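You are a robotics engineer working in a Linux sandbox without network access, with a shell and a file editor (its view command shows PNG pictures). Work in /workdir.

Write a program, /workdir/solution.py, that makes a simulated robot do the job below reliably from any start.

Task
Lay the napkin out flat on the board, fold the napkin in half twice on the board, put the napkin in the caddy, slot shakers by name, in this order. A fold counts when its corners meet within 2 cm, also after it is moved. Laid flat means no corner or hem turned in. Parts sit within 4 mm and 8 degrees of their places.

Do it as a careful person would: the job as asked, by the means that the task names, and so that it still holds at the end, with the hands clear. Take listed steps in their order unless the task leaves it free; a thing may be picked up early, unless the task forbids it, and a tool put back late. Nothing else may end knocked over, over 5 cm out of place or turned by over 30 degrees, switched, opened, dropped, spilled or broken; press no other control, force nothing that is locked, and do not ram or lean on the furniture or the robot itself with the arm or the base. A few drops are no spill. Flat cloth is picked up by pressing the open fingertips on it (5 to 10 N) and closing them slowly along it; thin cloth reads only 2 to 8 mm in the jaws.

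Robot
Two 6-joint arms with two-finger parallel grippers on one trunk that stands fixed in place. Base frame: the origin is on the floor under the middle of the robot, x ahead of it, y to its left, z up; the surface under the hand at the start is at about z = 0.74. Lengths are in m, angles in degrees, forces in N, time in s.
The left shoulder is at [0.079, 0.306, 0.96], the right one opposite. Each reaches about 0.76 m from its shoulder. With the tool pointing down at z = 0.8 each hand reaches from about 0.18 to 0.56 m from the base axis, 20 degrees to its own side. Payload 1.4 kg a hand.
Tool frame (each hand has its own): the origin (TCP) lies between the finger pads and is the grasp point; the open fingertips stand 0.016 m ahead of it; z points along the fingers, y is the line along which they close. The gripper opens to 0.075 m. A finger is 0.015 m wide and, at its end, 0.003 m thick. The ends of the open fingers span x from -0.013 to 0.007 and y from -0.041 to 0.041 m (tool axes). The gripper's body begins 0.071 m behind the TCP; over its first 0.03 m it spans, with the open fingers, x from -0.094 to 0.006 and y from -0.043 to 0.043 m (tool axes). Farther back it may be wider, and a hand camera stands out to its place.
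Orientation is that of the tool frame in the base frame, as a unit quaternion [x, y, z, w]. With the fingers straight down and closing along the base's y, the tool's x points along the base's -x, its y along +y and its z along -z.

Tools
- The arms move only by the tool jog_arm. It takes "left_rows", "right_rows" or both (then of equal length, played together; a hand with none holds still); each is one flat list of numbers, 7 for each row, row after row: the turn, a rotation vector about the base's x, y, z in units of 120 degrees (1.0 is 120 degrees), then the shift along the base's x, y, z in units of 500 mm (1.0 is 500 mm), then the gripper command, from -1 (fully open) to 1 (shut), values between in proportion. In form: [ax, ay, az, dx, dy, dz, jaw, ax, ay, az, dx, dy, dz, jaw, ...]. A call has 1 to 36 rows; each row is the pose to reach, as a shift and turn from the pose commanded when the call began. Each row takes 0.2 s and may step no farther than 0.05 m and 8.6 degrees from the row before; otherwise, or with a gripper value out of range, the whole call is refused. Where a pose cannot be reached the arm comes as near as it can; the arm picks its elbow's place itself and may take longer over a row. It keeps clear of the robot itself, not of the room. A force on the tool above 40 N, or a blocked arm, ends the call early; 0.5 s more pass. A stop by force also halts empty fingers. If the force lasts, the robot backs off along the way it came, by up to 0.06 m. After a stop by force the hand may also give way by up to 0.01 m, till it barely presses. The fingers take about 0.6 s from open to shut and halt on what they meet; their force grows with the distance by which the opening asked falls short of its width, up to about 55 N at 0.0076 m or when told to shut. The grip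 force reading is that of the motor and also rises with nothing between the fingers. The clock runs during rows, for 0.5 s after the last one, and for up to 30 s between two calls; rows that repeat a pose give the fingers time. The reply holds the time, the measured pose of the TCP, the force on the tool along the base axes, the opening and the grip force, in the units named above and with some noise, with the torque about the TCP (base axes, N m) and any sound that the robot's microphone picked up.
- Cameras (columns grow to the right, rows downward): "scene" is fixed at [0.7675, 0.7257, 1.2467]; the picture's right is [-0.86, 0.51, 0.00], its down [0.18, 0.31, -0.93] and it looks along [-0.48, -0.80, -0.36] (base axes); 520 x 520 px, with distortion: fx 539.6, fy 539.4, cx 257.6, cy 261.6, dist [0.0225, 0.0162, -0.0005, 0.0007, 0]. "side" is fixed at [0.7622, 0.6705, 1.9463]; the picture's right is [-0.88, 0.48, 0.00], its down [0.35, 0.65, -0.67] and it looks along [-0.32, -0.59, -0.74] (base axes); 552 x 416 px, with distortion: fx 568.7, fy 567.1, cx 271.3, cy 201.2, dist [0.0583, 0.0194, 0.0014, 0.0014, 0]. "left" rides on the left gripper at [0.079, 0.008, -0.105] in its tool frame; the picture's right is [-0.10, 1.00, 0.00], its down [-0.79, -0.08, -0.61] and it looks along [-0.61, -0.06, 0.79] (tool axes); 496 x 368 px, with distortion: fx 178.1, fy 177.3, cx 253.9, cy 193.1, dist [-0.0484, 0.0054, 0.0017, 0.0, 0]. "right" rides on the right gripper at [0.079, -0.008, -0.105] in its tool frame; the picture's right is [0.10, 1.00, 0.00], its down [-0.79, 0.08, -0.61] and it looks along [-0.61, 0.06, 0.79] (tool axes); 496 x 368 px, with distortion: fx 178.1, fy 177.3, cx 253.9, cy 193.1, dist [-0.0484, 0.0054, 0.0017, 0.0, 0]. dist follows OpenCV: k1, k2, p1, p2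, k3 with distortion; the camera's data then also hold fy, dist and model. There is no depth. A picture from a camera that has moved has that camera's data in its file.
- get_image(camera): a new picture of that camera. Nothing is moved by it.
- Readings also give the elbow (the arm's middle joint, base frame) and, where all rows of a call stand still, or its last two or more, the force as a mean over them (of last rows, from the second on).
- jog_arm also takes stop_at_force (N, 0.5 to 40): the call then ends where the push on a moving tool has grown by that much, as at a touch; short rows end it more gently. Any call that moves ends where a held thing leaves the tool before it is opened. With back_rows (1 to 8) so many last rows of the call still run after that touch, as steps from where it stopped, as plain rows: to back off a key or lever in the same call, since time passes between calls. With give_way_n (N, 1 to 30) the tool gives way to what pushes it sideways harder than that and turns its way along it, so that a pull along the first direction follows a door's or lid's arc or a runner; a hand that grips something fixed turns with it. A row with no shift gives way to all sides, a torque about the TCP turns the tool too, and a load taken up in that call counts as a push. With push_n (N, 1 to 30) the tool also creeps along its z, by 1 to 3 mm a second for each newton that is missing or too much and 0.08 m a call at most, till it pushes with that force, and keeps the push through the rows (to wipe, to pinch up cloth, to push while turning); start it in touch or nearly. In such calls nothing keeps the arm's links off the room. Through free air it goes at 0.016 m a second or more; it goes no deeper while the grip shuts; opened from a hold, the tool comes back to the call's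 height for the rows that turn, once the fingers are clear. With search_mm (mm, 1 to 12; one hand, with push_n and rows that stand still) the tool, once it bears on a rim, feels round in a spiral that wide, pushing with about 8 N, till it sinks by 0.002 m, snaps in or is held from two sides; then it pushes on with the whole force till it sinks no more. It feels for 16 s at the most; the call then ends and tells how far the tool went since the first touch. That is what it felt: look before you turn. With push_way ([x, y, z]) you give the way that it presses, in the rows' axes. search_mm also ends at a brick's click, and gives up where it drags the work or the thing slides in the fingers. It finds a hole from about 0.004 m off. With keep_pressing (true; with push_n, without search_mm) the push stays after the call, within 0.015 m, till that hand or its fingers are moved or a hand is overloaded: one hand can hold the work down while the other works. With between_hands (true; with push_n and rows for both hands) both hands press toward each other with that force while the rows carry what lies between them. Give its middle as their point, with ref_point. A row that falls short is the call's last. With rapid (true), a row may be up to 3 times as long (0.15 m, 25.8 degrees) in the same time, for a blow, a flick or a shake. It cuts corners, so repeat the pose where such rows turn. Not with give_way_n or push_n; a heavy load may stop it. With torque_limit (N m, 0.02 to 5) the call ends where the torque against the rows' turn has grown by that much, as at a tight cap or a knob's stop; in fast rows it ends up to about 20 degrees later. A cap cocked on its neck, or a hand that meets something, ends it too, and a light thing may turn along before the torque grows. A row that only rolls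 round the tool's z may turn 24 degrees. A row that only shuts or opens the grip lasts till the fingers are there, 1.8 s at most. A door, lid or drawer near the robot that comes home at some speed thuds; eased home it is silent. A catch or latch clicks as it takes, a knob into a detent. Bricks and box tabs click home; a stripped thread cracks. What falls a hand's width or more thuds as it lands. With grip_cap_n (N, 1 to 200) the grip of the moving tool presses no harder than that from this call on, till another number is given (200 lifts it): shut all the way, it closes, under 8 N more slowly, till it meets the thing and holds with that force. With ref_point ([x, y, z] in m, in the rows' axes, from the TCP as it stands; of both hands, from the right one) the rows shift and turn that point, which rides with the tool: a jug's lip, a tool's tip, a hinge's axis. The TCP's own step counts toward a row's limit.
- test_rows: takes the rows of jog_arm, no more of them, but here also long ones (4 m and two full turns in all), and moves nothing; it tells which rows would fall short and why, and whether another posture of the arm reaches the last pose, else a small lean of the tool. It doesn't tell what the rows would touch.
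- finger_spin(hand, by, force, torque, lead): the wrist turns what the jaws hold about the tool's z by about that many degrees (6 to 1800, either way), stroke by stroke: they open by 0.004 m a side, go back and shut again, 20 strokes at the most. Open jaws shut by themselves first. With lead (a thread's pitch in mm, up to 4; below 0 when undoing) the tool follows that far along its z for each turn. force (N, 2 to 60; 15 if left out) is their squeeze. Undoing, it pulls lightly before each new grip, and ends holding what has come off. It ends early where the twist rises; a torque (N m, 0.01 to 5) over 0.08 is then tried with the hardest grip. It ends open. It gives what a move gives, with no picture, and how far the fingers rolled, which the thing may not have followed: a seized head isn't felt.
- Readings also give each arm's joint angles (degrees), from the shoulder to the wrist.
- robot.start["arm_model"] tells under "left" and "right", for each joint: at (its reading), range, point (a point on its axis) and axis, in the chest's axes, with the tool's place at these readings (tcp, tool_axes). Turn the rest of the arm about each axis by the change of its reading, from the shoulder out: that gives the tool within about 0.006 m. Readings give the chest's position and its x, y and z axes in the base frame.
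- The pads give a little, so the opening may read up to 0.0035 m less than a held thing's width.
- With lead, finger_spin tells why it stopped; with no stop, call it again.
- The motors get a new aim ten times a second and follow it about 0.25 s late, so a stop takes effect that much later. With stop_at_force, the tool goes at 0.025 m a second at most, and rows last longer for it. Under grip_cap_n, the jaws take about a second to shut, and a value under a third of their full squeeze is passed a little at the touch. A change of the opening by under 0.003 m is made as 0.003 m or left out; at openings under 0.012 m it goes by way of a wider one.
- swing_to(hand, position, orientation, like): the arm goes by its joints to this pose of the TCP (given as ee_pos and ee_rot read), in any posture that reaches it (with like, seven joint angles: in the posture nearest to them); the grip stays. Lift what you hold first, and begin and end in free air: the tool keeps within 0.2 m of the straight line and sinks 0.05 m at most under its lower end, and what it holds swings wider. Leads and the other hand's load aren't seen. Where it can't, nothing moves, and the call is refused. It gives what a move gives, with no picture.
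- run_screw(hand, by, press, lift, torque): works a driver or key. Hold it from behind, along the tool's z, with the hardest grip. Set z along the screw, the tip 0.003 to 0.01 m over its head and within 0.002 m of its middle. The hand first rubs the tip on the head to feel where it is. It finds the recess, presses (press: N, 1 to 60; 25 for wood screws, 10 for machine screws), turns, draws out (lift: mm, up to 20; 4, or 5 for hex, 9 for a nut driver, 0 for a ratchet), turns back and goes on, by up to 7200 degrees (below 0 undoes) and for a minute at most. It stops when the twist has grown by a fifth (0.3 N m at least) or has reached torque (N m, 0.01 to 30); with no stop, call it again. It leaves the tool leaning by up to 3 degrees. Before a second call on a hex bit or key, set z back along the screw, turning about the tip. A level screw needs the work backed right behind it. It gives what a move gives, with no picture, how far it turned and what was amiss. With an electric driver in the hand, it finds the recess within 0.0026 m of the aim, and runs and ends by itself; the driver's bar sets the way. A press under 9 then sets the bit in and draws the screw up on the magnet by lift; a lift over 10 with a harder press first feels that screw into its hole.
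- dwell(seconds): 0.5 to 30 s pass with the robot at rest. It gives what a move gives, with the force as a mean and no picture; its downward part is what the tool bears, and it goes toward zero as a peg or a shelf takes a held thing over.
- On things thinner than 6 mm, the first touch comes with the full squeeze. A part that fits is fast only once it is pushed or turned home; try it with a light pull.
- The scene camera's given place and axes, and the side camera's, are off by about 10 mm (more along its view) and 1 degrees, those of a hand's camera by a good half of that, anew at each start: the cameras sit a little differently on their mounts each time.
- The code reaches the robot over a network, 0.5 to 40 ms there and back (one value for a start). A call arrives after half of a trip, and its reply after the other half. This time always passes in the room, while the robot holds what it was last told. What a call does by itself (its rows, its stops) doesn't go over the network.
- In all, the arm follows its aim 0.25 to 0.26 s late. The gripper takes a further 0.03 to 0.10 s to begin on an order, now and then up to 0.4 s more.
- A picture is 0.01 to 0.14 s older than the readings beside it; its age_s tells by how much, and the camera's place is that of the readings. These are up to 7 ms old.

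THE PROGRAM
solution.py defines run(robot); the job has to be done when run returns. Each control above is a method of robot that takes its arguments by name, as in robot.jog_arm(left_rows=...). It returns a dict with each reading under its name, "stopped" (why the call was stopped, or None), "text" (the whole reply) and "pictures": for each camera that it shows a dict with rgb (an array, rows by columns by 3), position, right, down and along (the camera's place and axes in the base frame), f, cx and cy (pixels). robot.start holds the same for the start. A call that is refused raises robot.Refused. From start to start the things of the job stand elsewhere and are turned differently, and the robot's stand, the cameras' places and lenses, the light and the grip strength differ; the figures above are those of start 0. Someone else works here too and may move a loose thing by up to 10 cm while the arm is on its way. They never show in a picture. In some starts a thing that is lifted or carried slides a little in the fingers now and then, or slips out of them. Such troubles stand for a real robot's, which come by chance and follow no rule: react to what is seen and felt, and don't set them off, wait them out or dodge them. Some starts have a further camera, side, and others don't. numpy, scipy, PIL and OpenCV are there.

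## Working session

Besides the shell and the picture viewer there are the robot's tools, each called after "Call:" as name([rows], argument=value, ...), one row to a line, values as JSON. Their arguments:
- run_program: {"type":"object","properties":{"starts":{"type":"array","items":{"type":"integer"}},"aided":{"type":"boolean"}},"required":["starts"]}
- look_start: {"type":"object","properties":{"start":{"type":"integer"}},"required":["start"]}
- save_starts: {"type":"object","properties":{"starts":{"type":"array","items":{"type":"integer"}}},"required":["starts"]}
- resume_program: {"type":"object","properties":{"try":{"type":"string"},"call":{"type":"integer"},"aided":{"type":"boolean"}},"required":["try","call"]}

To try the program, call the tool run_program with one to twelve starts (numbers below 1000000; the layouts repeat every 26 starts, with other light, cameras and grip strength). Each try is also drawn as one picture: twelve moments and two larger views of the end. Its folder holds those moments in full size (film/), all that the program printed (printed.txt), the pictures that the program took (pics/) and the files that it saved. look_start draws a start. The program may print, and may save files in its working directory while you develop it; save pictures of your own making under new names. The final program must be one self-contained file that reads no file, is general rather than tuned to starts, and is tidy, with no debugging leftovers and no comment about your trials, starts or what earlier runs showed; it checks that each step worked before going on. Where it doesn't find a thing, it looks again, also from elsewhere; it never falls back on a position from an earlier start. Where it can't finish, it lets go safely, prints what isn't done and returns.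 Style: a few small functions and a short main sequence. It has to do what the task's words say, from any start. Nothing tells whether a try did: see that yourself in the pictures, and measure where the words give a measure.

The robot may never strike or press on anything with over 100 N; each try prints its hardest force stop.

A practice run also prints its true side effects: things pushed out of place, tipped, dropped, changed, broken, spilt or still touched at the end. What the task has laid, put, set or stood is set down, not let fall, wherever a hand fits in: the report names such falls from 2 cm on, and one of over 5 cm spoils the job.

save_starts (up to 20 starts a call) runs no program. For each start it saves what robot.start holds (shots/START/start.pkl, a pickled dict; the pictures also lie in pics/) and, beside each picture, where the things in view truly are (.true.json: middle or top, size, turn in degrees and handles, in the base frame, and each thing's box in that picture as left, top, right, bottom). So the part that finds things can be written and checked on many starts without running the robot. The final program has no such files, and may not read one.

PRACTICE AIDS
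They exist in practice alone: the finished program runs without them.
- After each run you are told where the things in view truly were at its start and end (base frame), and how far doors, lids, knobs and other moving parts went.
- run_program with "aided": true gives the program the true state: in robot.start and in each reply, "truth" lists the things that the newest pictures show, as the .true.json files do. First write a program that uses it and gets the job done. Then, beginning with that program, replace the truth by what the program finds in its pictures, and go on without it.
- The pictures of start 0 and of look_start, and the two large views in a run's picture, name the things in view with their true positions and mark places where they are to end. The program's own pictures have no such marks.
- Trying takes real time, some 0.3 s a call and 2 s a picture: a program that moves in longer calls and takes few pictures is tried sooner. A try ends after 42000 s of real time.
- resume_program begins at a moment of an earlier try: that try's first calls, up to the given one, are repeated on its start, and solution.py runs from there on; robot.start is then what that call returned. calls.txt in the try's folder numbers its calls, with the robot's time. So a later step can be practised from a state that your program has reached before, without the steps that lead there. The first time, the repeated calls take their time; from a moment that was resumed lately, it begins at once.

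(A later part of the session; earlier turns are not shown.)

View /workdir/tmp/m.png

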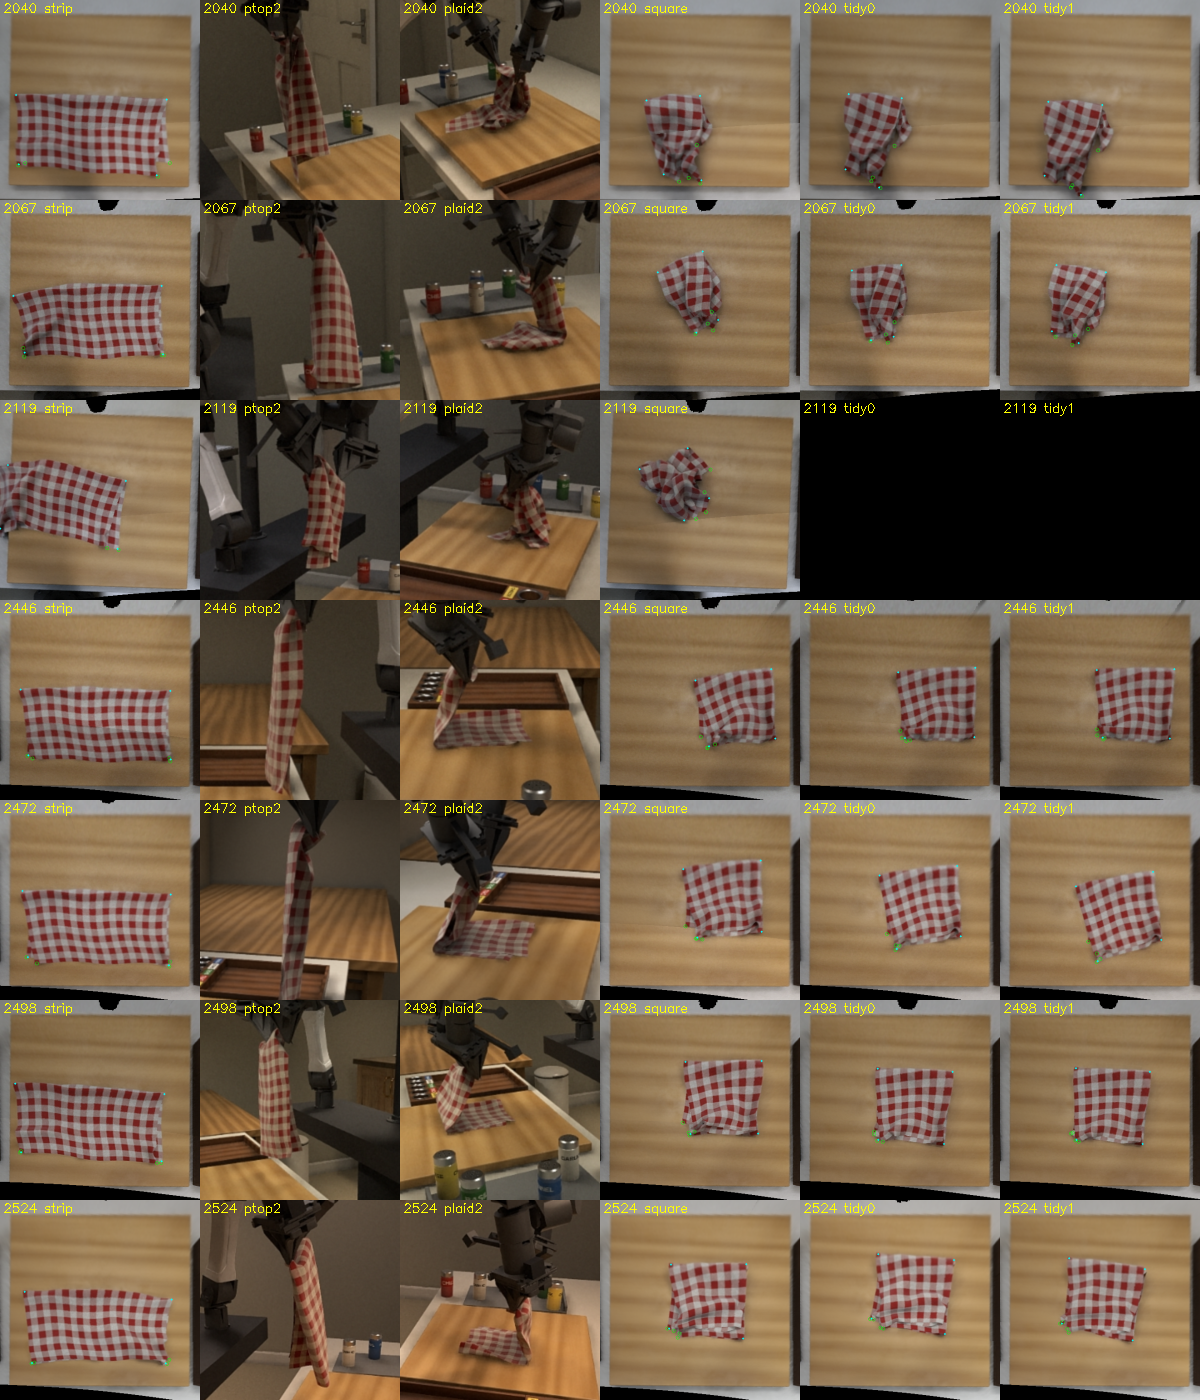

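```bash
cd /workdir; wc -l parts/*.py exp/p15.py exp/wrap.py exp/base.py dev/debug.py; cat parts/10_geometry.py parts/40_rig.py
```

```text
  139 parts/10_geometry.py
  213 parts/20_view.py
   96 parts/30_world.py
  236 parts/40_rig.py
  103 parts/50_napkin_sight.py
  265 parts/60_cloth.py
  123 parts/70_shaker_sight.py
  176 parts/80_shakers.py
  133 exp/p15.py
   91 exp/wrap.py
   26 exp/base.py
   59 dev/debug.py
 1660 total
"""Lay a napkin flat, fold it twice, put it in the caddy and slot the shakers by name."""
import cv2
import numpy as np
from scipy import ndimage
from scipy.optimize import linear_sum_assignment
from scipy.spatial.transform import Rotation

HANDS = ("left", "right")
AHEAD, LEFT, UP = np.eye(3)
TABLE_Z = 0.74
BOARD_SIZE = np.array([0.38, 0.40, 0.022])
CADDY_SIZE = np.array([0.33, 0.26, 0.03])
COMPARTMENT_MIDDLE = np.array([-0.036, 0.0, 0.006])
NAPKIN_SIDE = 0.318
CORNER_SIGNS = np.array([[1, 1, 0], [-1, 1, 0], [-1, -1, 0], [1, -1, 0]])      # anticlockwise from the far left
BOARD_Z = TABLE_Z + BOARD_SIZE[2]
CLEAR_Z = 0.88                                     # fingertips at this height pass over everything
PLATFORM_EDGE = np.array([0.165, 0.0, 0.875])      # the upper front edge of the robot's own platform
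FULL_OPENING = 0.075
TIP = np.array([0.0, 0.0, 0.016])                  # between the fingertips, in tool axes
FINGER_POINT = np.array([0.004, 0.039, 0.016])     # the point of an open finger that its camera sees
CAMERA_PLACE = np.array([0.079, 0.0, -0.105])


class Unfinished(Exception):
    """A step could not be done."""


# ---------------------------------------------------------------- geometry

def unit(v):
    v = np.asarray(v, float)
    return v / (np.linalg.norm(v, axis=-1, keepdims=True) + 1e-12)


def at_height(xy, z):
    return np.array([xy[0], xy[1], z])


def turn(rotvec):
    return cv2.Rodrigues(np.asarray(rotvec, float))[0]


def rotvec_of(R):
    return Rotation.from_matrix(R).as_rotvec()


def direction(degrees):
    return np.array([np.cos(np.radians(degrees)), np.sin(np.radians(degrees)), 0.0])


def heading_of(v):
    return np.degrees(np.arctan2(v[1], v[0]))


def wrap(degrees, period=360):
    return (degrees + period / 2) % period - period / 2


def pose(position, R=None):
    T = np.eye(4)
    T[:3, 3] = position
    if R is not None:
        T[:3, :3] = R
    return T


def apply(T, points):
    return np.asarray(points, float) @ T[:3, :3].T + T[:3, 3]


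def shifted(T, step):
    return pose(T[:3, 3] + step, T[:3, :3])


def nudged(T, twist):
    return pose(T[:3, 3] + twist[:3], turn(twist[3:]) @ T[:3, :3])


def leaned(T, rotvec):
    """The tool turned about its fingertips."""
    R = turn(rotvec) @ T[:3, :3]
    return pose(apply(T, TIP) - R @ TIP, R)


def tool_pose(point, heading, tilt=0.0, held=TIP):
    """The tool with its point `held` at `point`, its fingers leaning by `tilt` toward `heading`."""
    R = turn(np.radians(heading) * UP) @ turn([0, -np.radians(tilt), 0]) @ np.diag([-1.0, 1.0, -1.0])
    return pose(point - R @ held, R)


class Arm:
    """The kinematics of one arm, with the errors by which it differs from its readings."""

    JOINTS = [0, 1, 3, 4, 5, 6]
    # Spread of: joint offsets, sag of three joints, shift and lean of the base, shift and turn of the camera.
    ERROR_SPREAD = np.r_[np.radians([1, 1, 1, 2, 2, 2.5]), [0.02, 0.02, 0.05], [0.006] * 3, [0.008, 0.015],
                         [0.006, 0.006, 0.015], [0.012] * 3]

    def __init__(self, model, chest):
        self.home = np.radians(model["at"])[self.JOINTS]
        self.limits = np.radians(model["range"])[self.JOINTS]
        self.limits[2, 0] = np.radians(33)          # a straighter elbow makes the arm unsteady
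        self.points = np.array(model["point"])[self.JOINTS] + chest
        self.axes = unit(np.array(model["axis"])[self.JOINTS])
        self.tool = pose(np.add(model["tcp"], chest), Rotation.from_matrix(np.transpose(model["tool_axes"])).as_matrix())
        self.base = self.points[0]

    def chain(self, q):
        T, points, axes = np.eye(4), [], []
        for point, axis, angle in zip(self.points, self.axes, q - self.home):
            points.append(apply(T, point))
            axes.append(T[:3, :3] @ axis)
            R = turn(axis * angle)
            T = T @ pose(point - R @ point, R)
        return T @ self.tool, np.array(points), np.array(axes)

    def correction(self, q, errors):
        """The transform from the tool's pose as read to its true pose."""
        read, points, axes = self.chain(q)
        lever = ((points[5] + 0.05 * read[:3, 2] - points[1:4]) * np.cross(axes[1:4], UP)).sum(1)
        true = self.chain(q + errors[:6] + np.r_[0, errors[6:9] * lever, 0, 0])[0]
        R = turn([errors[12], errors[13], 0])
        return pose(self.base - R @ self.base + errors[9:12], R) @ true @ np.linalg.inv(read)

    def solve(self, target, margin=0.03):
        """Joint angles for a pose, and by how far (m) they miss it."""
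        offset = target[:3, 3] - self.base
        q = np.array([np.arctan2(offset[1], offset[0]) * self.axes[0, 2], 0.4, 1.4, 1.0, 1.57, 0.0])
        for _ in range(30):
            T, points, axes = self.chain(q)
            error = np.r_[target[:3, 3] - T[:3, 3], 0.2 * rotvec_of(target[:3, :3] @ T[:3, :3].T)]
            jacobian = np.vstack([np.cross(axes, T[:3, 3] - points).T, 0.2 * axes.T])
            step = np.linalg.solve(jacobian.T @ jacobian + 2e-4 * np.eye(6), jacobian.T @ error)
            moved = np.clip(q + step * min(1, 0.6 / (np.abs(step).max() + 1e-9)), *(self.limits + [margin, -margin]).T)
            if np.abs(moved - q).max() < 1e-3:
                break
            q = moved
        return q, np.linalg.norm(error)


# ---------------------------------------------------------------- moving and looking

def between(A, B, share):
    step = rotvec_of(B[:3, :3] @ A[:3, :3].T)
    return nudged(A, share * np.r_[B[:3, 3] - A[:3, 3], step])


def other(hand):
    return HANDS[hand == "left"]


def side_of(hand):
    return 1 if hand == "left" else -1


class Rig:
    """The robot, commanded and read in true poses."""

    def __init__(self, robot):
        self.robot, self.reading = robot, robot.start
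        self.world = World(robot.start)
        self.openings = {hand: robot.start[hand + "_finger_gap"] for hand in HANDS}
        self.loads = {}                             # points round what a hand holds, in its tool axes
        self.busy = set()                           # hands that hold cloth
        self.whites = {name: white_of(View(picture)) for name, picture in robot.start["pictures"].items()}

    def joints(self, hand):
        return np.radians(self.reading[hand + "_joint angles"])[Arm.JOINTS]

    def read_pose(self, hand):
        return pose(self.reading[hand + "_ee_pos"], Rotation.from_quat(self.reading[hand + "_ee_rot"]).as_matrix())

    def tool(self, hand):
        return self.world.correction(hand, self.joints(hand)) @ self.read_pose(hand)

    def tip(self, hand):
        return apply(self.tool(hand), TIP)

    def gap(self, hand):
        return self.reading[hand + "_finger_gap"]

    def bearing(self, hand, point):
        return heading_of(np.subtract(point[:2], self.world.arms[hand].base[:2]))

    def distance(self, hand, point):
        return np.linalg.norm(np.subtract(point[:2], self.world.arms[hand].base[:2]))

    def as_read(self, hand, target):
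        """The reading that belongs to a true pose."""
        return np.linalg.inv(self.world.correction(hand, self.world.arms[hand].solve(target)[0])) @ target

    def reaches(self, hand, target):
        return self.world.arms[hand].solve(self.as_read(hand, target), 0.06)[1] < 0.001

    def eased(self, hand, target):
        """The pose, leaned about the fingertips by as little as brings it within reach and clear of the arm's base."""
        tip = apply(target, TIP)
        outward = direction(self.bearing(hand, tip))
        axis, crowding = np.cross(outward, UP), min((0.21 - self.distance(hand, tip)) / 0.05, 1)
        if crowding > 0 and tip[2] < 0.92:
            return leaned(target, -axis * max(np.radians(24) * crowding + np.arcsin(target[:3, 2] @ outward), 0))
        poses = (leaned(target, axis * lean) for lean in np.radians(np.arange(0, 85, 3)))
        return next((T for T in poses if self.reaches(hand, T)), target)

    def allows(self, hand, target):
        """Whether the hand can take this pose without leaning."""
        return self.reaches(hand, target) and np.allclose(self.eased(hand, target), target)

    def jog(self, steps, **options):
        """Plays rows of (shift and turn, opening) for each hand; returns why they ended early, if they did."""
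        rows = {}
        for hand, hand_steps in steps.items():
            rows[hand + "_rows"] = [float(value) for twist, opening in hand_steps for value in
                                    (*np.degrees(twist[3:]) / 120, *twist[:3] / 0.5, 1 - 2 * min(opening / FULL_OPENING, 1))]
            self.openings[hand] = hand_steps[-1][1]
        self.reading = self.robot.jog_arm(**rows, **options)
        return self.reading["stopped"]

    def go(self, paths, speed=0.2, **options):
        """Moves the hands together through their poses; returns why the move was stopped, if it was."""
        paths = {hand: [self.read_pose(hand)] + [self.as_read(hand, self.eased(hand, T))
                                                 for T in np.reshape(path, (-1, 4, 4))] for hand, path in paths.items()}
        poses = {hand: [] for hand in paths}
        for k in range(1, len(next(iter(paths.values())))):
            legs = {hand: path[k - 1:k + 1] for hand, path in paths.items()}
            count = max(max(np.linalg.norm((B - A)[:3, 3]) / (0.2 * speed),
                            np.linalg.norm(rotvec_of(B[:3, :3] @ A[:3, :3].T)) / 0.135) for A, B in legs.values())
            for hand, (A, B) in legs.items():
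                poses[hand] += [between(A, B, share) for share in np.linspace(0, 1, int(count) + 2)[1:]]
        origins = {hand: path[0] for hand, path in paths.items()}
        while next(iter(poses.values())):
            steps = {}
            for hand, A in origins.items():
                part, poses[hand] = poses[hand][:36], poses[hand][36:]
                steps[hand] = [(np.r_[(T - A)[:3, 3], rotvec_of(T[:3, :3] @ A[:3, :3].T)], self.openings[hand])
                               for T in part]
                origins[hand] = part[-1]
            if self.jog(steps, **options):
                return self.reading["stopped"]
            if "out of reach" in self.reading["text"] and any(
                    np.linalg.norm((self.read_pose(hand) - T)[:3, 3]) > 0.02 for hand, T in origins.items()):
                return "out of reach"
        return None

    def have_room(self, targets):
        """Whether the arms, from where they are, get to these poses without meeting the robot or each other."""
        rows = {}
        for hand, T in targets.items():
            A, B = self.read_pose(hand), self.as_read(hand, T)
            rows[hand + "_rows"] = [*np.degrees(rotvec_of(B[:3, :3] @ A[:3, :3].T)) / 120, *(B - A)[:3, 3] / 0.5, 0.0]
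        return "would meet" not in self.robot.test_rows(**rows)["text"]

    def settle(self, targets, tolerance=0.0015, tries=3):
        """Takes out what the joints' friction leaves of a move."""
        for _ in range(tries):
            off = {hand: T for hand, T in targets.items() if np.linalg.norm((self.tool(hand) - T)[:3, 3]) > tolerance}
            if not off or self.go(off):
                break

    def grip(self, openings, rows=1, wait=0, **options):
        """Changes the openings evenly over so many rows, with the hands at rest."""
        steps = {hand: [(np.zeros(6), value) for value in
                        np.r_[[self.openings[hand]] * wait, np.linspace(self.openings[hand], opening, rows + 1)[1:]]]
                 for hand, opening in openings.items()}
        return self.jog(steps, **options)

    def rise(self, hands, height, speed=0.15):
        """Lifts the fingertips of these hands straight up to this height."""
        low = {hand: height - self.tip(hand)[2] for hand in hands if self.tip(hand)[2] < height - 0.005}
        return low and self.go({hand: shifted(self.tool(hand), step * UP) for hand, step in low.items()}, speed)

    def rest_pose(self, hand):
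        heading = 45 * side_of(hand)
        return tool_pose(at_height(self.world.arms[hand].base + 0.3 * direction(heading), 0.97), heading)

    def travel(self, targets, height=CLEAR_Z):
        """Takes hands to their poses above all that stands on the table; a free hand without one makes way."""
        hands, paths = [hand for hand in HANDS if hand not in self.busy], {}
        self.rise(hands, height)
        for hand in hands:
            T = targets.get(hand, self.rest_pose(hand))
            above = self.eased(hand, shifted(T, max(height - apply(T, TIP)[2], 0) * UP))
            paths[hand] = [self.halfway(hand, above), above, T]
        return self.go(paths)

    def halfway(self, hand, target):
        """The pose halfway to the target, with the wrist turned the way that its joints allow."""
        arm = self.world.arms[hand]
        R = arm.chain((self.joints(hand) + arm.solve(target)[0]) / 2)[0][:3, :3]
        return pose((self.tip(hand) + apply(target, TIP)) / 2 - R @ TIP, R)

    def nearer(self, point):
        return min(HANDS, key=lambda hand: self.distance(hand, point))

    def view_of(self, name, picture):
        view = View(picture)
        view.rgb /= self.whites[name]
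        return view

    def picture(self, hand, margin):
        """A picture from a hand's camera, posed as far as the arm's errors are known."""
        view = self.view_of(hand, self.robot.get_image(camera=hand)["pictures"][hand])
        view.given_pose, view.tool_in_camera = view.pose, np.linalg.inv(view.pose) @ self.read_pose(hand)
        view.pose = view.pose @ self.world.mount(hand)
        view.hide_gripper(self.read_pose(hand), self.gap(hand), margin)
        if hand in self.loads:
            view.hide(apply(self.read_pose(hand), self.loads[hand]), 8)
        view.pose = self.world.correction(hand, self.joints(hand)) @ view.pose
        return view

    def look(self, hand, rough=False):
        """A picture from a hand's camera, with its true pose."""
        view = self.picture(hand, 10 if rough else 3)
        view.edge_counts = self.world.register(hand, view, self.joints(hand), rough)
        view.tool = view.pose @ np.linalg.inv(self.world.mount(hand)) @ view.tool_in_camera
        return view

    def viewing_pose(self, hand, point, height, heading):
        """A pose from which the hand's camera sees the point well clear of the fingers."""
        for tilt in range(0, 50, 5):
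            for z in (height, height - 0.03):
                T = tool_pose(at_height(point, z), heading, tilt, held=np.zeros(3))
                ray, camera = T[:3, :3] @ unit([-0.25, 0, 0.97]), apply(T, CAMERA_PLACE)
                T = shifted(T, point - camera - ray * (point[2] - camera[2]) / ray[2])
                T = shifted(T, max(PLATFORM_EDGE[0] + 0.02 - apply(T, CAMERA_PLACE)[0], 0) * AHEAD)
                if self.reaches(hand, T):
                    return T
        return T

    def look_at(self, hand, point, height, heading, rough=False):
        self.travel({hand: self.viewing_pose(hand, point, height, heading)})
        return self.look(hand, rough)


def board_top(rig):
    return shifted(rig.world.frame("board"), BOARD_SIZE[2] * UP)


def compartment(rig):
    return rig.world.frame("caddy") @ pose(COMPARTMENT_MIDDLE)


def place_roughly(rig, views):
    """Finds the board under the napkin and the caddy beside it; returns whether both were found."""
    napkin = find_checks(views)
    board = None if napkin is None else find_rectangle(views, is_board, BOARD_SIZE, napkin, 0.15)
    caddy = None if board is None else find_rectangle(views, is_caddy, CADDY_SIZE, board, 0.55)
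    if caddy is not None:
        rig.world.reset("board", board)
        rig.world.reset("caddy", caddy)
    return caddy is not None


def survey(rig):
    """Finds board and caddy, and calibrates both arms on them."""
    views = [rig.view_of(name, picture) for name, picture in rig.robot.start["pictures"].items()]
    for aim in ((0.42, 0.2), (0.42, -0.2), (0.42, 0.45), (0.42, -0.5), None):
        if place_roughly(rig, views):
            break
        if aim is None:
            raise Unfinished("board and caddy are not to be seen")
        hand = rig.nearer(aim)
        rig.travel({hand: rig.viewing_pose(hand, at_height(aim, BOARD_Z), 1.0, 0)})
        views.append(rig.picture(hand, 10))
    first = rig.nearer(board_top(rig)[:3, 3])
    for hand in (first, other(first)):
        middle = board_top(rig)[:3, 3]
        bearing = rig.bearing(hand, middle)
        rig.travel({hand: rig.viewing_pose(hand, middle, 1.0, 0.7 * bearing)})
        if hand == first:
            place_roughly(rig, [rig.picture(hand, 10)] + views[:1])
        seen = [rig.look(hand, rough=True), rig.look_at(hand, middle, 0.93, bearing / 2 - 35, rough=True)]
        rig.world.register_fingers(hand, seen[0], np.max([view.rgb.max(2) for view in seen], axis=0))
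        rig.look_at(hand, middle, 0.95, bearing / 2 + 35)
```

```bash
cd /workdir; cat parts/60_cloth.py
```

```text
# ---------------------------------------------------------------- handling the napkin

SOFT_CORNERS = np.array([0, 0.025, 0, 0.02])       # the weave lets two opposite corners tuck under more easily


def pressing(newtons):
    return {"push_n": newtons, "push_way": [0, 0, -1]}


class Pinch:
    """Two places for the open fingertips; `share` is how much of the way between them the first finger goes."""

    def __init__(self, first, second, facing, share=0.5):
        self.first = first
        self.middle, self.across = (first + second) / 2, unit((second - first) * [1, 1, 0])
        self.bite, self.slope = np.linalg.norm(second - first), np.arcsin(unit(second - first)[2])
        self.heading = facing + wrap(heading_of(self.across) + 90 - facing, 180)
        self.drift = (share - 0.5) * self.across

    def pose(self, rig, hand):
        """The most upright pose for this pinch that the arm reaches."""
        slide = 0.00025 * direction(self.heading)           # how far pressed fingers slide for each degree of tilt
        poses = [leaned(tool_pose(self.middle - tilt * slide, self.heading, tilt), self.slope * np.cross(self.across, UP))
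                 for tilt in range(0, 48, 3)]
        return next((T for T in poses if rig.reaches(hand, T) and rig.reaches(hand, shifted(T, 0.04 * UP))),
                    rig.eased(hand, poses[0]))

    def rows(self, openings):
        """Rows in which the jaws go through these openings while the fingers keep to their shares."""
        return [(np.r_[self.drift * (openings[0] - opening), 0, 0, 0], opening) for opening in openings[1:]]


def hem_pinch(hem, outward, depth, facing, slope=0.004):
    """One finger holds the cloth down; the other, on the bare board, pushes all layers of the hem up to it."""
    return Pinch(hem - depth * outward + slope * UP, hem + 0.012 * outward, facing, share=0)


def level(rig, hands):
    """Presses the open fingertips down and rocks each hand toward its finger that bears nothing yet."""
    rig.grip({hand: rig.openings[hand] for hand in hands}, rows=10, **pressing(9))
    axes = {hand: rig.read_pose(hand)[:3, 0] for hand in hands}
    for _ in range(7):
        torques = {hand: axis @ rig.reading[hand + "_torque"] for hand, axis in axes.items()}
        rocked(rig, axes)
        if max(map(abs, torques.values())) < 0.05:
            break
        rocks = {hand: np.clip(0.11 * torques[hand], -0.022, 0.022) * axis for hand, axis in axes.items()}
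        rig.jog({hand: [(np.r_[0, 0, 0, rock], rig.openings[hand])] * 2 for hand, rock in rocks.items()}, **pressing(9))


def pick_up(rig, pinches, height=0.024):
    """Presses the fingertips on the cloth and closes them; returns whether every hand holds some."""
    board = board_top(rig)
    poses = {hand: pinch.pose(rig, hand) for hand, pinch in pinches.items()}
    rig.openings.update({hand: pinch.bite for hand, pinch in pinches.items()})
    if rig.travel({hand: shifted(T, 0.05 * UP) for hand, T in poses.items()}):
        return False
    views = [rig.look(hand) for hand in pinches]
    above = {hand: shifted(board_top(rig) @ np.linalg.inv(board) @ T, 0.013 * UP) for hand, T in poses.items()}
    if rig.go(above, 0.1):
        return False
    rig.settle(above)
    level(rig, pinches)
    steps = np.r_[np.linspace(1, 0, int(max(pinch.bite for pinch in pinches.values()) / 0.0042) + 1), 0, 0, 0]
    if rig.jog({hand: pinch.rows(pinch.bite * steps) for hand, pinch in pinches.items()}, **pressing(7)):
        rig.grip(dict.fromkeys(pinches, 0.0), rows=3)
    rig.jog({hand: [(np.r_[0.01 * k * UP, 0, 0, 0], 0.0) for k in (1, 2)] for hand in pinches})
    rig.rise(pinches, BOARD_Z + height, 0.05)
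    rig.busy |= set(pinches)
    return holds_cloth(rig, pinches)


def holds_cloth(rig, hands):
    return all(0.0006 < rig.gap(hand) < 0.01 for hand in hands)


def let_go(rig, pinches, height=CLEAR_Z):
    """Brings what the hands still hold down to the board, opens the jaws the way they closed and lifts them away."""
    high = [hand for hand in pinches if holds_cloth(rig, [hand]) and rig.tip(hand)[2] > BOARD_Z + 0.045]
    if high:
        rig.go({hand: shifted(rig.tool(hand), onto_board(rig, rig.tip(hand), 0.03) + 0.012 * UP - rig.tip(hand)) for hand in high}, 0.1)
    shut = {hand: pinch for hand, pinch in pinches.items() if rig.openings[hand] == 0}
    if shut:
        rig.jog({hand: pinch.rows(np.r_[0, np.linspace(0.013, pinch.bite, 5), pinch.bite]) for hand, pinch in shut.items()})
    rig.rise(pinches, height, 0.1)
    rig.busy -= set(pinches)


def onto_board(rig, point, margin):
    """The nearest point of the board's top that keeps this margin to its edges."""
    board, play = board_top(rig), BOARD_SIZE[:2] / 2 - margin
    return apply(board, [*np.clip(apply(np.linalg.inv(board), at_height(point, BOARD_Z))[:2], -play, play), 0])


def all_on_board(rig, points, margin):
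    return all(np.linalg.norm(onto_board(rig, point, margin) - point) < 1e-4 for point in points)


def place_on_board(rig, size, wished):
    """The frame of the place nearest to `wished` where a cloth of this size lies well on the board."""
    return pose(onto_board(rig, wished, np.divide(size, 2) + 0.016), board_top(rig)[:3, :3])


def stroke(rig, start, end):
    """Presses the shut fingertips on the cloth and slides it over the board."""
    hand = min(HANDS, key=lambda hand: max(rig.distance(hand, start), rig.distance(hand, end)))
    far = max(start, end, key=lambda point: rig.distance(hand, point))
    heading = 0 if rig.distance(hand, far) < 0.58 else rig.bearing(hand, far) - 90 * side_of(hand)
    above = {hand: shifted(rig.eased(hand, tool_pose(far + 0.015 * UP, heading)), start - far)}
    rig.openings[hand] = 0.0
    if not rig.travel(above):
        rig.settle(above, 0.002)
        rig.grip({hand: 0.0}, rows=8, **pressing(5))
        for share in (1, 0.7):
            if rig.go({hand: shifted(rig.tool(hand), share * (end - rig.tip(hand)) * [1, 1, 0])}, 0.06, **pressing(3)):
                break
    rig.rise([hand], BOARD_Z + 0.03, 0.08)


def draw_corners_out(rig, napkin):
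    """Draws each corner that needs it to its place on the board, the farthest first; returns the napkin as it then lies."""
    waiting = np.ones(4)
    for _ in range(4):
        place = place_on_board(rig, NAPKIN_SIDE + 0.01, (0.42, 0))
        local = apply(np.linalg.inv(place), napkin.corners) * CORNER_SIGNS
        missing = waiting * np.linalg.norm(np.maximum(NAPKIN_SIDE / 2 - local[:, :2], 0), axis=1)
        k = missing.argmax()
        if missing[k] < 0.009:
            break
        start = onto_board(rig, napkin.corners[k] + 0.016 * napkin.inward(k), 0.008)
        stroke(rig, start, apply(place, CORNER_SIGNS[k] * (NAPKIN_SIDE / 2 - 0.01)))
        napkin, waiting[k] = see_napkin(rig), 0
    return napkin


def unroll_corner(rig, napkin, k):
    """Slides the cloth inward from beside a corner, so that what is tucked under there rolls out."""
    hems = [unit(napkin.corners[(k + step) % 4] - napkin.corners[k]) for step in (1, -1)]
    way = unit((napkin.shortfalls()[[k, k - 1]] + 0.015) @ hems)
    start = napkin.corners[k] + 0.035 * (hems[0] + hems[1]) + 0.02 * way
    stroke(rig, start, start + 0.09 * way)


def lay_flat(rig):
    """Spreads the napkin by its corners till it lies flat; returns it as it lies."""
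    napkin, unrolled = see_napkin(rig), np.zeros(4)
    for attempt in range(10):
        napkin = draw_corners_out(rig, napkin)
        if napkin.is_flat() and all_on_board(rig, napkin.corners, 0.006):
            return napkin
        if napkin.area > 0.8 or attempt > 1:
            k = np.argmax(napkin.flaws() + SOFT_CORNERS - 0.012 * unrolled)
            unroll_corner(rig, napkin, k)
            napkin, unrolled[k] = see_napkin(rig), unrolled[k] + 1
    raise Unfinished("the napkin does not lie flat")


# ---------------------------------------------------------------- folding

HEM_X = 0.255                                      # a hem nearer to the robot than this is hard to pinch


def push_away(rig, napkin):
    """Slides the flat napkin till both hands have room at its near hem; returns it as it lies."""
    for _ in range(3):
        short = HEM_X - napkin.corners[1:3, 0].min()
        if short < 0.01:
            break
        start = onto_board(rig, napkin.side_middle(3) - 0.07 * AHEAD, short + 0.03)
        stroke(rig, start, start + (short + 0.01) * AHEAD)
        napkin = see_napkin(rig)
    return napkin


def hem_frame(corners):
    """The frame of a near hem, from its left and right corner."""
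    left, right = corners["left"], corners["right"]
    return pose((left + right) / 2, turn(np.radians(heading_of(left - right) - 90) * UP))


def pleat(corner, inward, facing, inset=0.012, bite=0.045):
    """Both fingers, on the bare board beside a corner, push its two hems together."""
    middle, across = corner + inset * inward, np.cross(inward, UP)
    return Pinch(middle - bite / 2 * across, middle + bite / 2 * across, facing)


def corner_pinch(hand, corner, hem):
    """The weave gives differently at the near corners: the left is pushed in along its diagonal, the right pleated."""
    side = side_of(hand)
    inward = hem[:3, :3] @ direction(-45 * side)
    kind = PAR[hand + "_pinch"]
    if kind[0] == "push":
        return hem_pinch(corner, -inward, kind[1], 45 * side, 0)
    return pleat(corner, inward, -45 * side, *kind[1:])


def near_corners(napkin):
    return {hand: napkin.farthest(direction(135 * side_of(hand))) for hand in HANDS}


def page_side(rig):
    """The second fold turns the end that is nearer to the robot's middle: 1 for the right end, -1 for the left."""
    return 1 if board_top(rig)[1, 3] >= 0 else -1


def strip_place(rig):
    """Where the middle of the open side is to lie after the first fold: with one corner in reach of the hand across."""
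    middle, side = board_top(rig)[:3, 3], page_side(rig)
    x = max(middle[0] - BOARD_SIZE[0] / 2 + 0.036, 0.32)
    least = 0.45 - np.sqrt(0.47 ** 2 - (x - 0.05) ** 2)
    return np.array([x, middle[1] + side * np.clip(least - side * middle[1], -0.01, 0.04), BOARD_Z])


def drape(rig, grips):
    """Lets the cloth hang from the hands, lays its lower half on the board and brings the held hem half way back."""
    place = strip_place(rig) + [0.025, 0.008, 0]
    steps = [(-0.09, 0.335), (-0.065, 0.3), (0.005, 0.255), (0.13, 0.14), (0.09, 0.115)]
    paths = {hand: [shifted(rig.tool(hand), [0.04, 0, 0.15])] +
             [shifted(T, place + [x, side_of(hand) * NAPKIN_SIDE / 2, z]) for x, z in steps] for hand, T in grips.items()}
    return not rig.go(paths, 0.1) and holds_cloth(rig, HANDS)


def lay_on_lower_corners(rig, grips):
    """Lowers the held corners onto the ones on the board."""
    for steps in ([(0.06, 0.095), (0.03, 0.07)], [(0.012, 0.035), (0, 0.012)]):
        below = near_corners(napkin_on_board(rig, [rig.look(hand) for hand in HANDS]))
        hem = hem_frame(below)[:3, :3]
        paths = {hand: [pose(below[hand], hem) @ shifted(T, np.add([x, 0, z], PAR[hand])) for x, z in steps]
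                 for hand, T in grips.items()}
        rig.go(paths, 0.06)
    rig.settle({hand: path[-1] for hand, path in paths.items()}); probe("placed")


def fold_by_corners(rig, napkin):
    """Lifts the napkin by its near corners and folds it; returns whether it was picked up."""
    corners = {"left": napkin.corners[1], "right": napkin.corners[2]}
    hem = hem_frame(corners)
    pinches = {hand: corner_pinch(hand, corner, hem) for hand, corner in corners.items()}
    held = pick_up(rig, pinches)
    if held:
        grips = {}
        for hand, pinch in pinches.items():
            inset = (pinch.middle + pinch.drift * pinch.bite - corners[hand]) @ hem[:3, :3] * [1, 1, 0]
            R = hem[:3, :3].T @ rig.tool(hand)[:3, :3]
            grips[hand] = pose(inset - R @ TIP, R)
        if drape(rig, grips):
            lay_on_lower_corners(rig, grips)
    let_go(rig, pinches)
    return held


def draw_into_caddy(rig, napkin):
    """Draws the folded napkin by its closed corner over the rim of the caddy, low, so that it keeps its folds."""
    corner = napkin.farthest(direction(-45))
    path = apply(compartment(rig), PAR["carry"])
    hand = min(HANDS, key=lambda hand: max(rig.distance(hand, corner), rig.distance(hand, path[-1])))
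    pinch = hem_pinch(corner, unit(corner - napkin.middle), 0.035, 45)
    if pick_up(rig, {hand: pinch}):
        rig.go({hand: [tool_pose(at_height(rig.tip(hand), 0.79), pinch.heading)] +
                [tool_pose(point, heading) for point, heading in zip(path, (20, 35, 45))]}, 0.08)
        probe("carried")
    rig.grip({hand: 0.04}, rows=4)
    rig.rise([hand], CLEAR_Z, 0.1)
```

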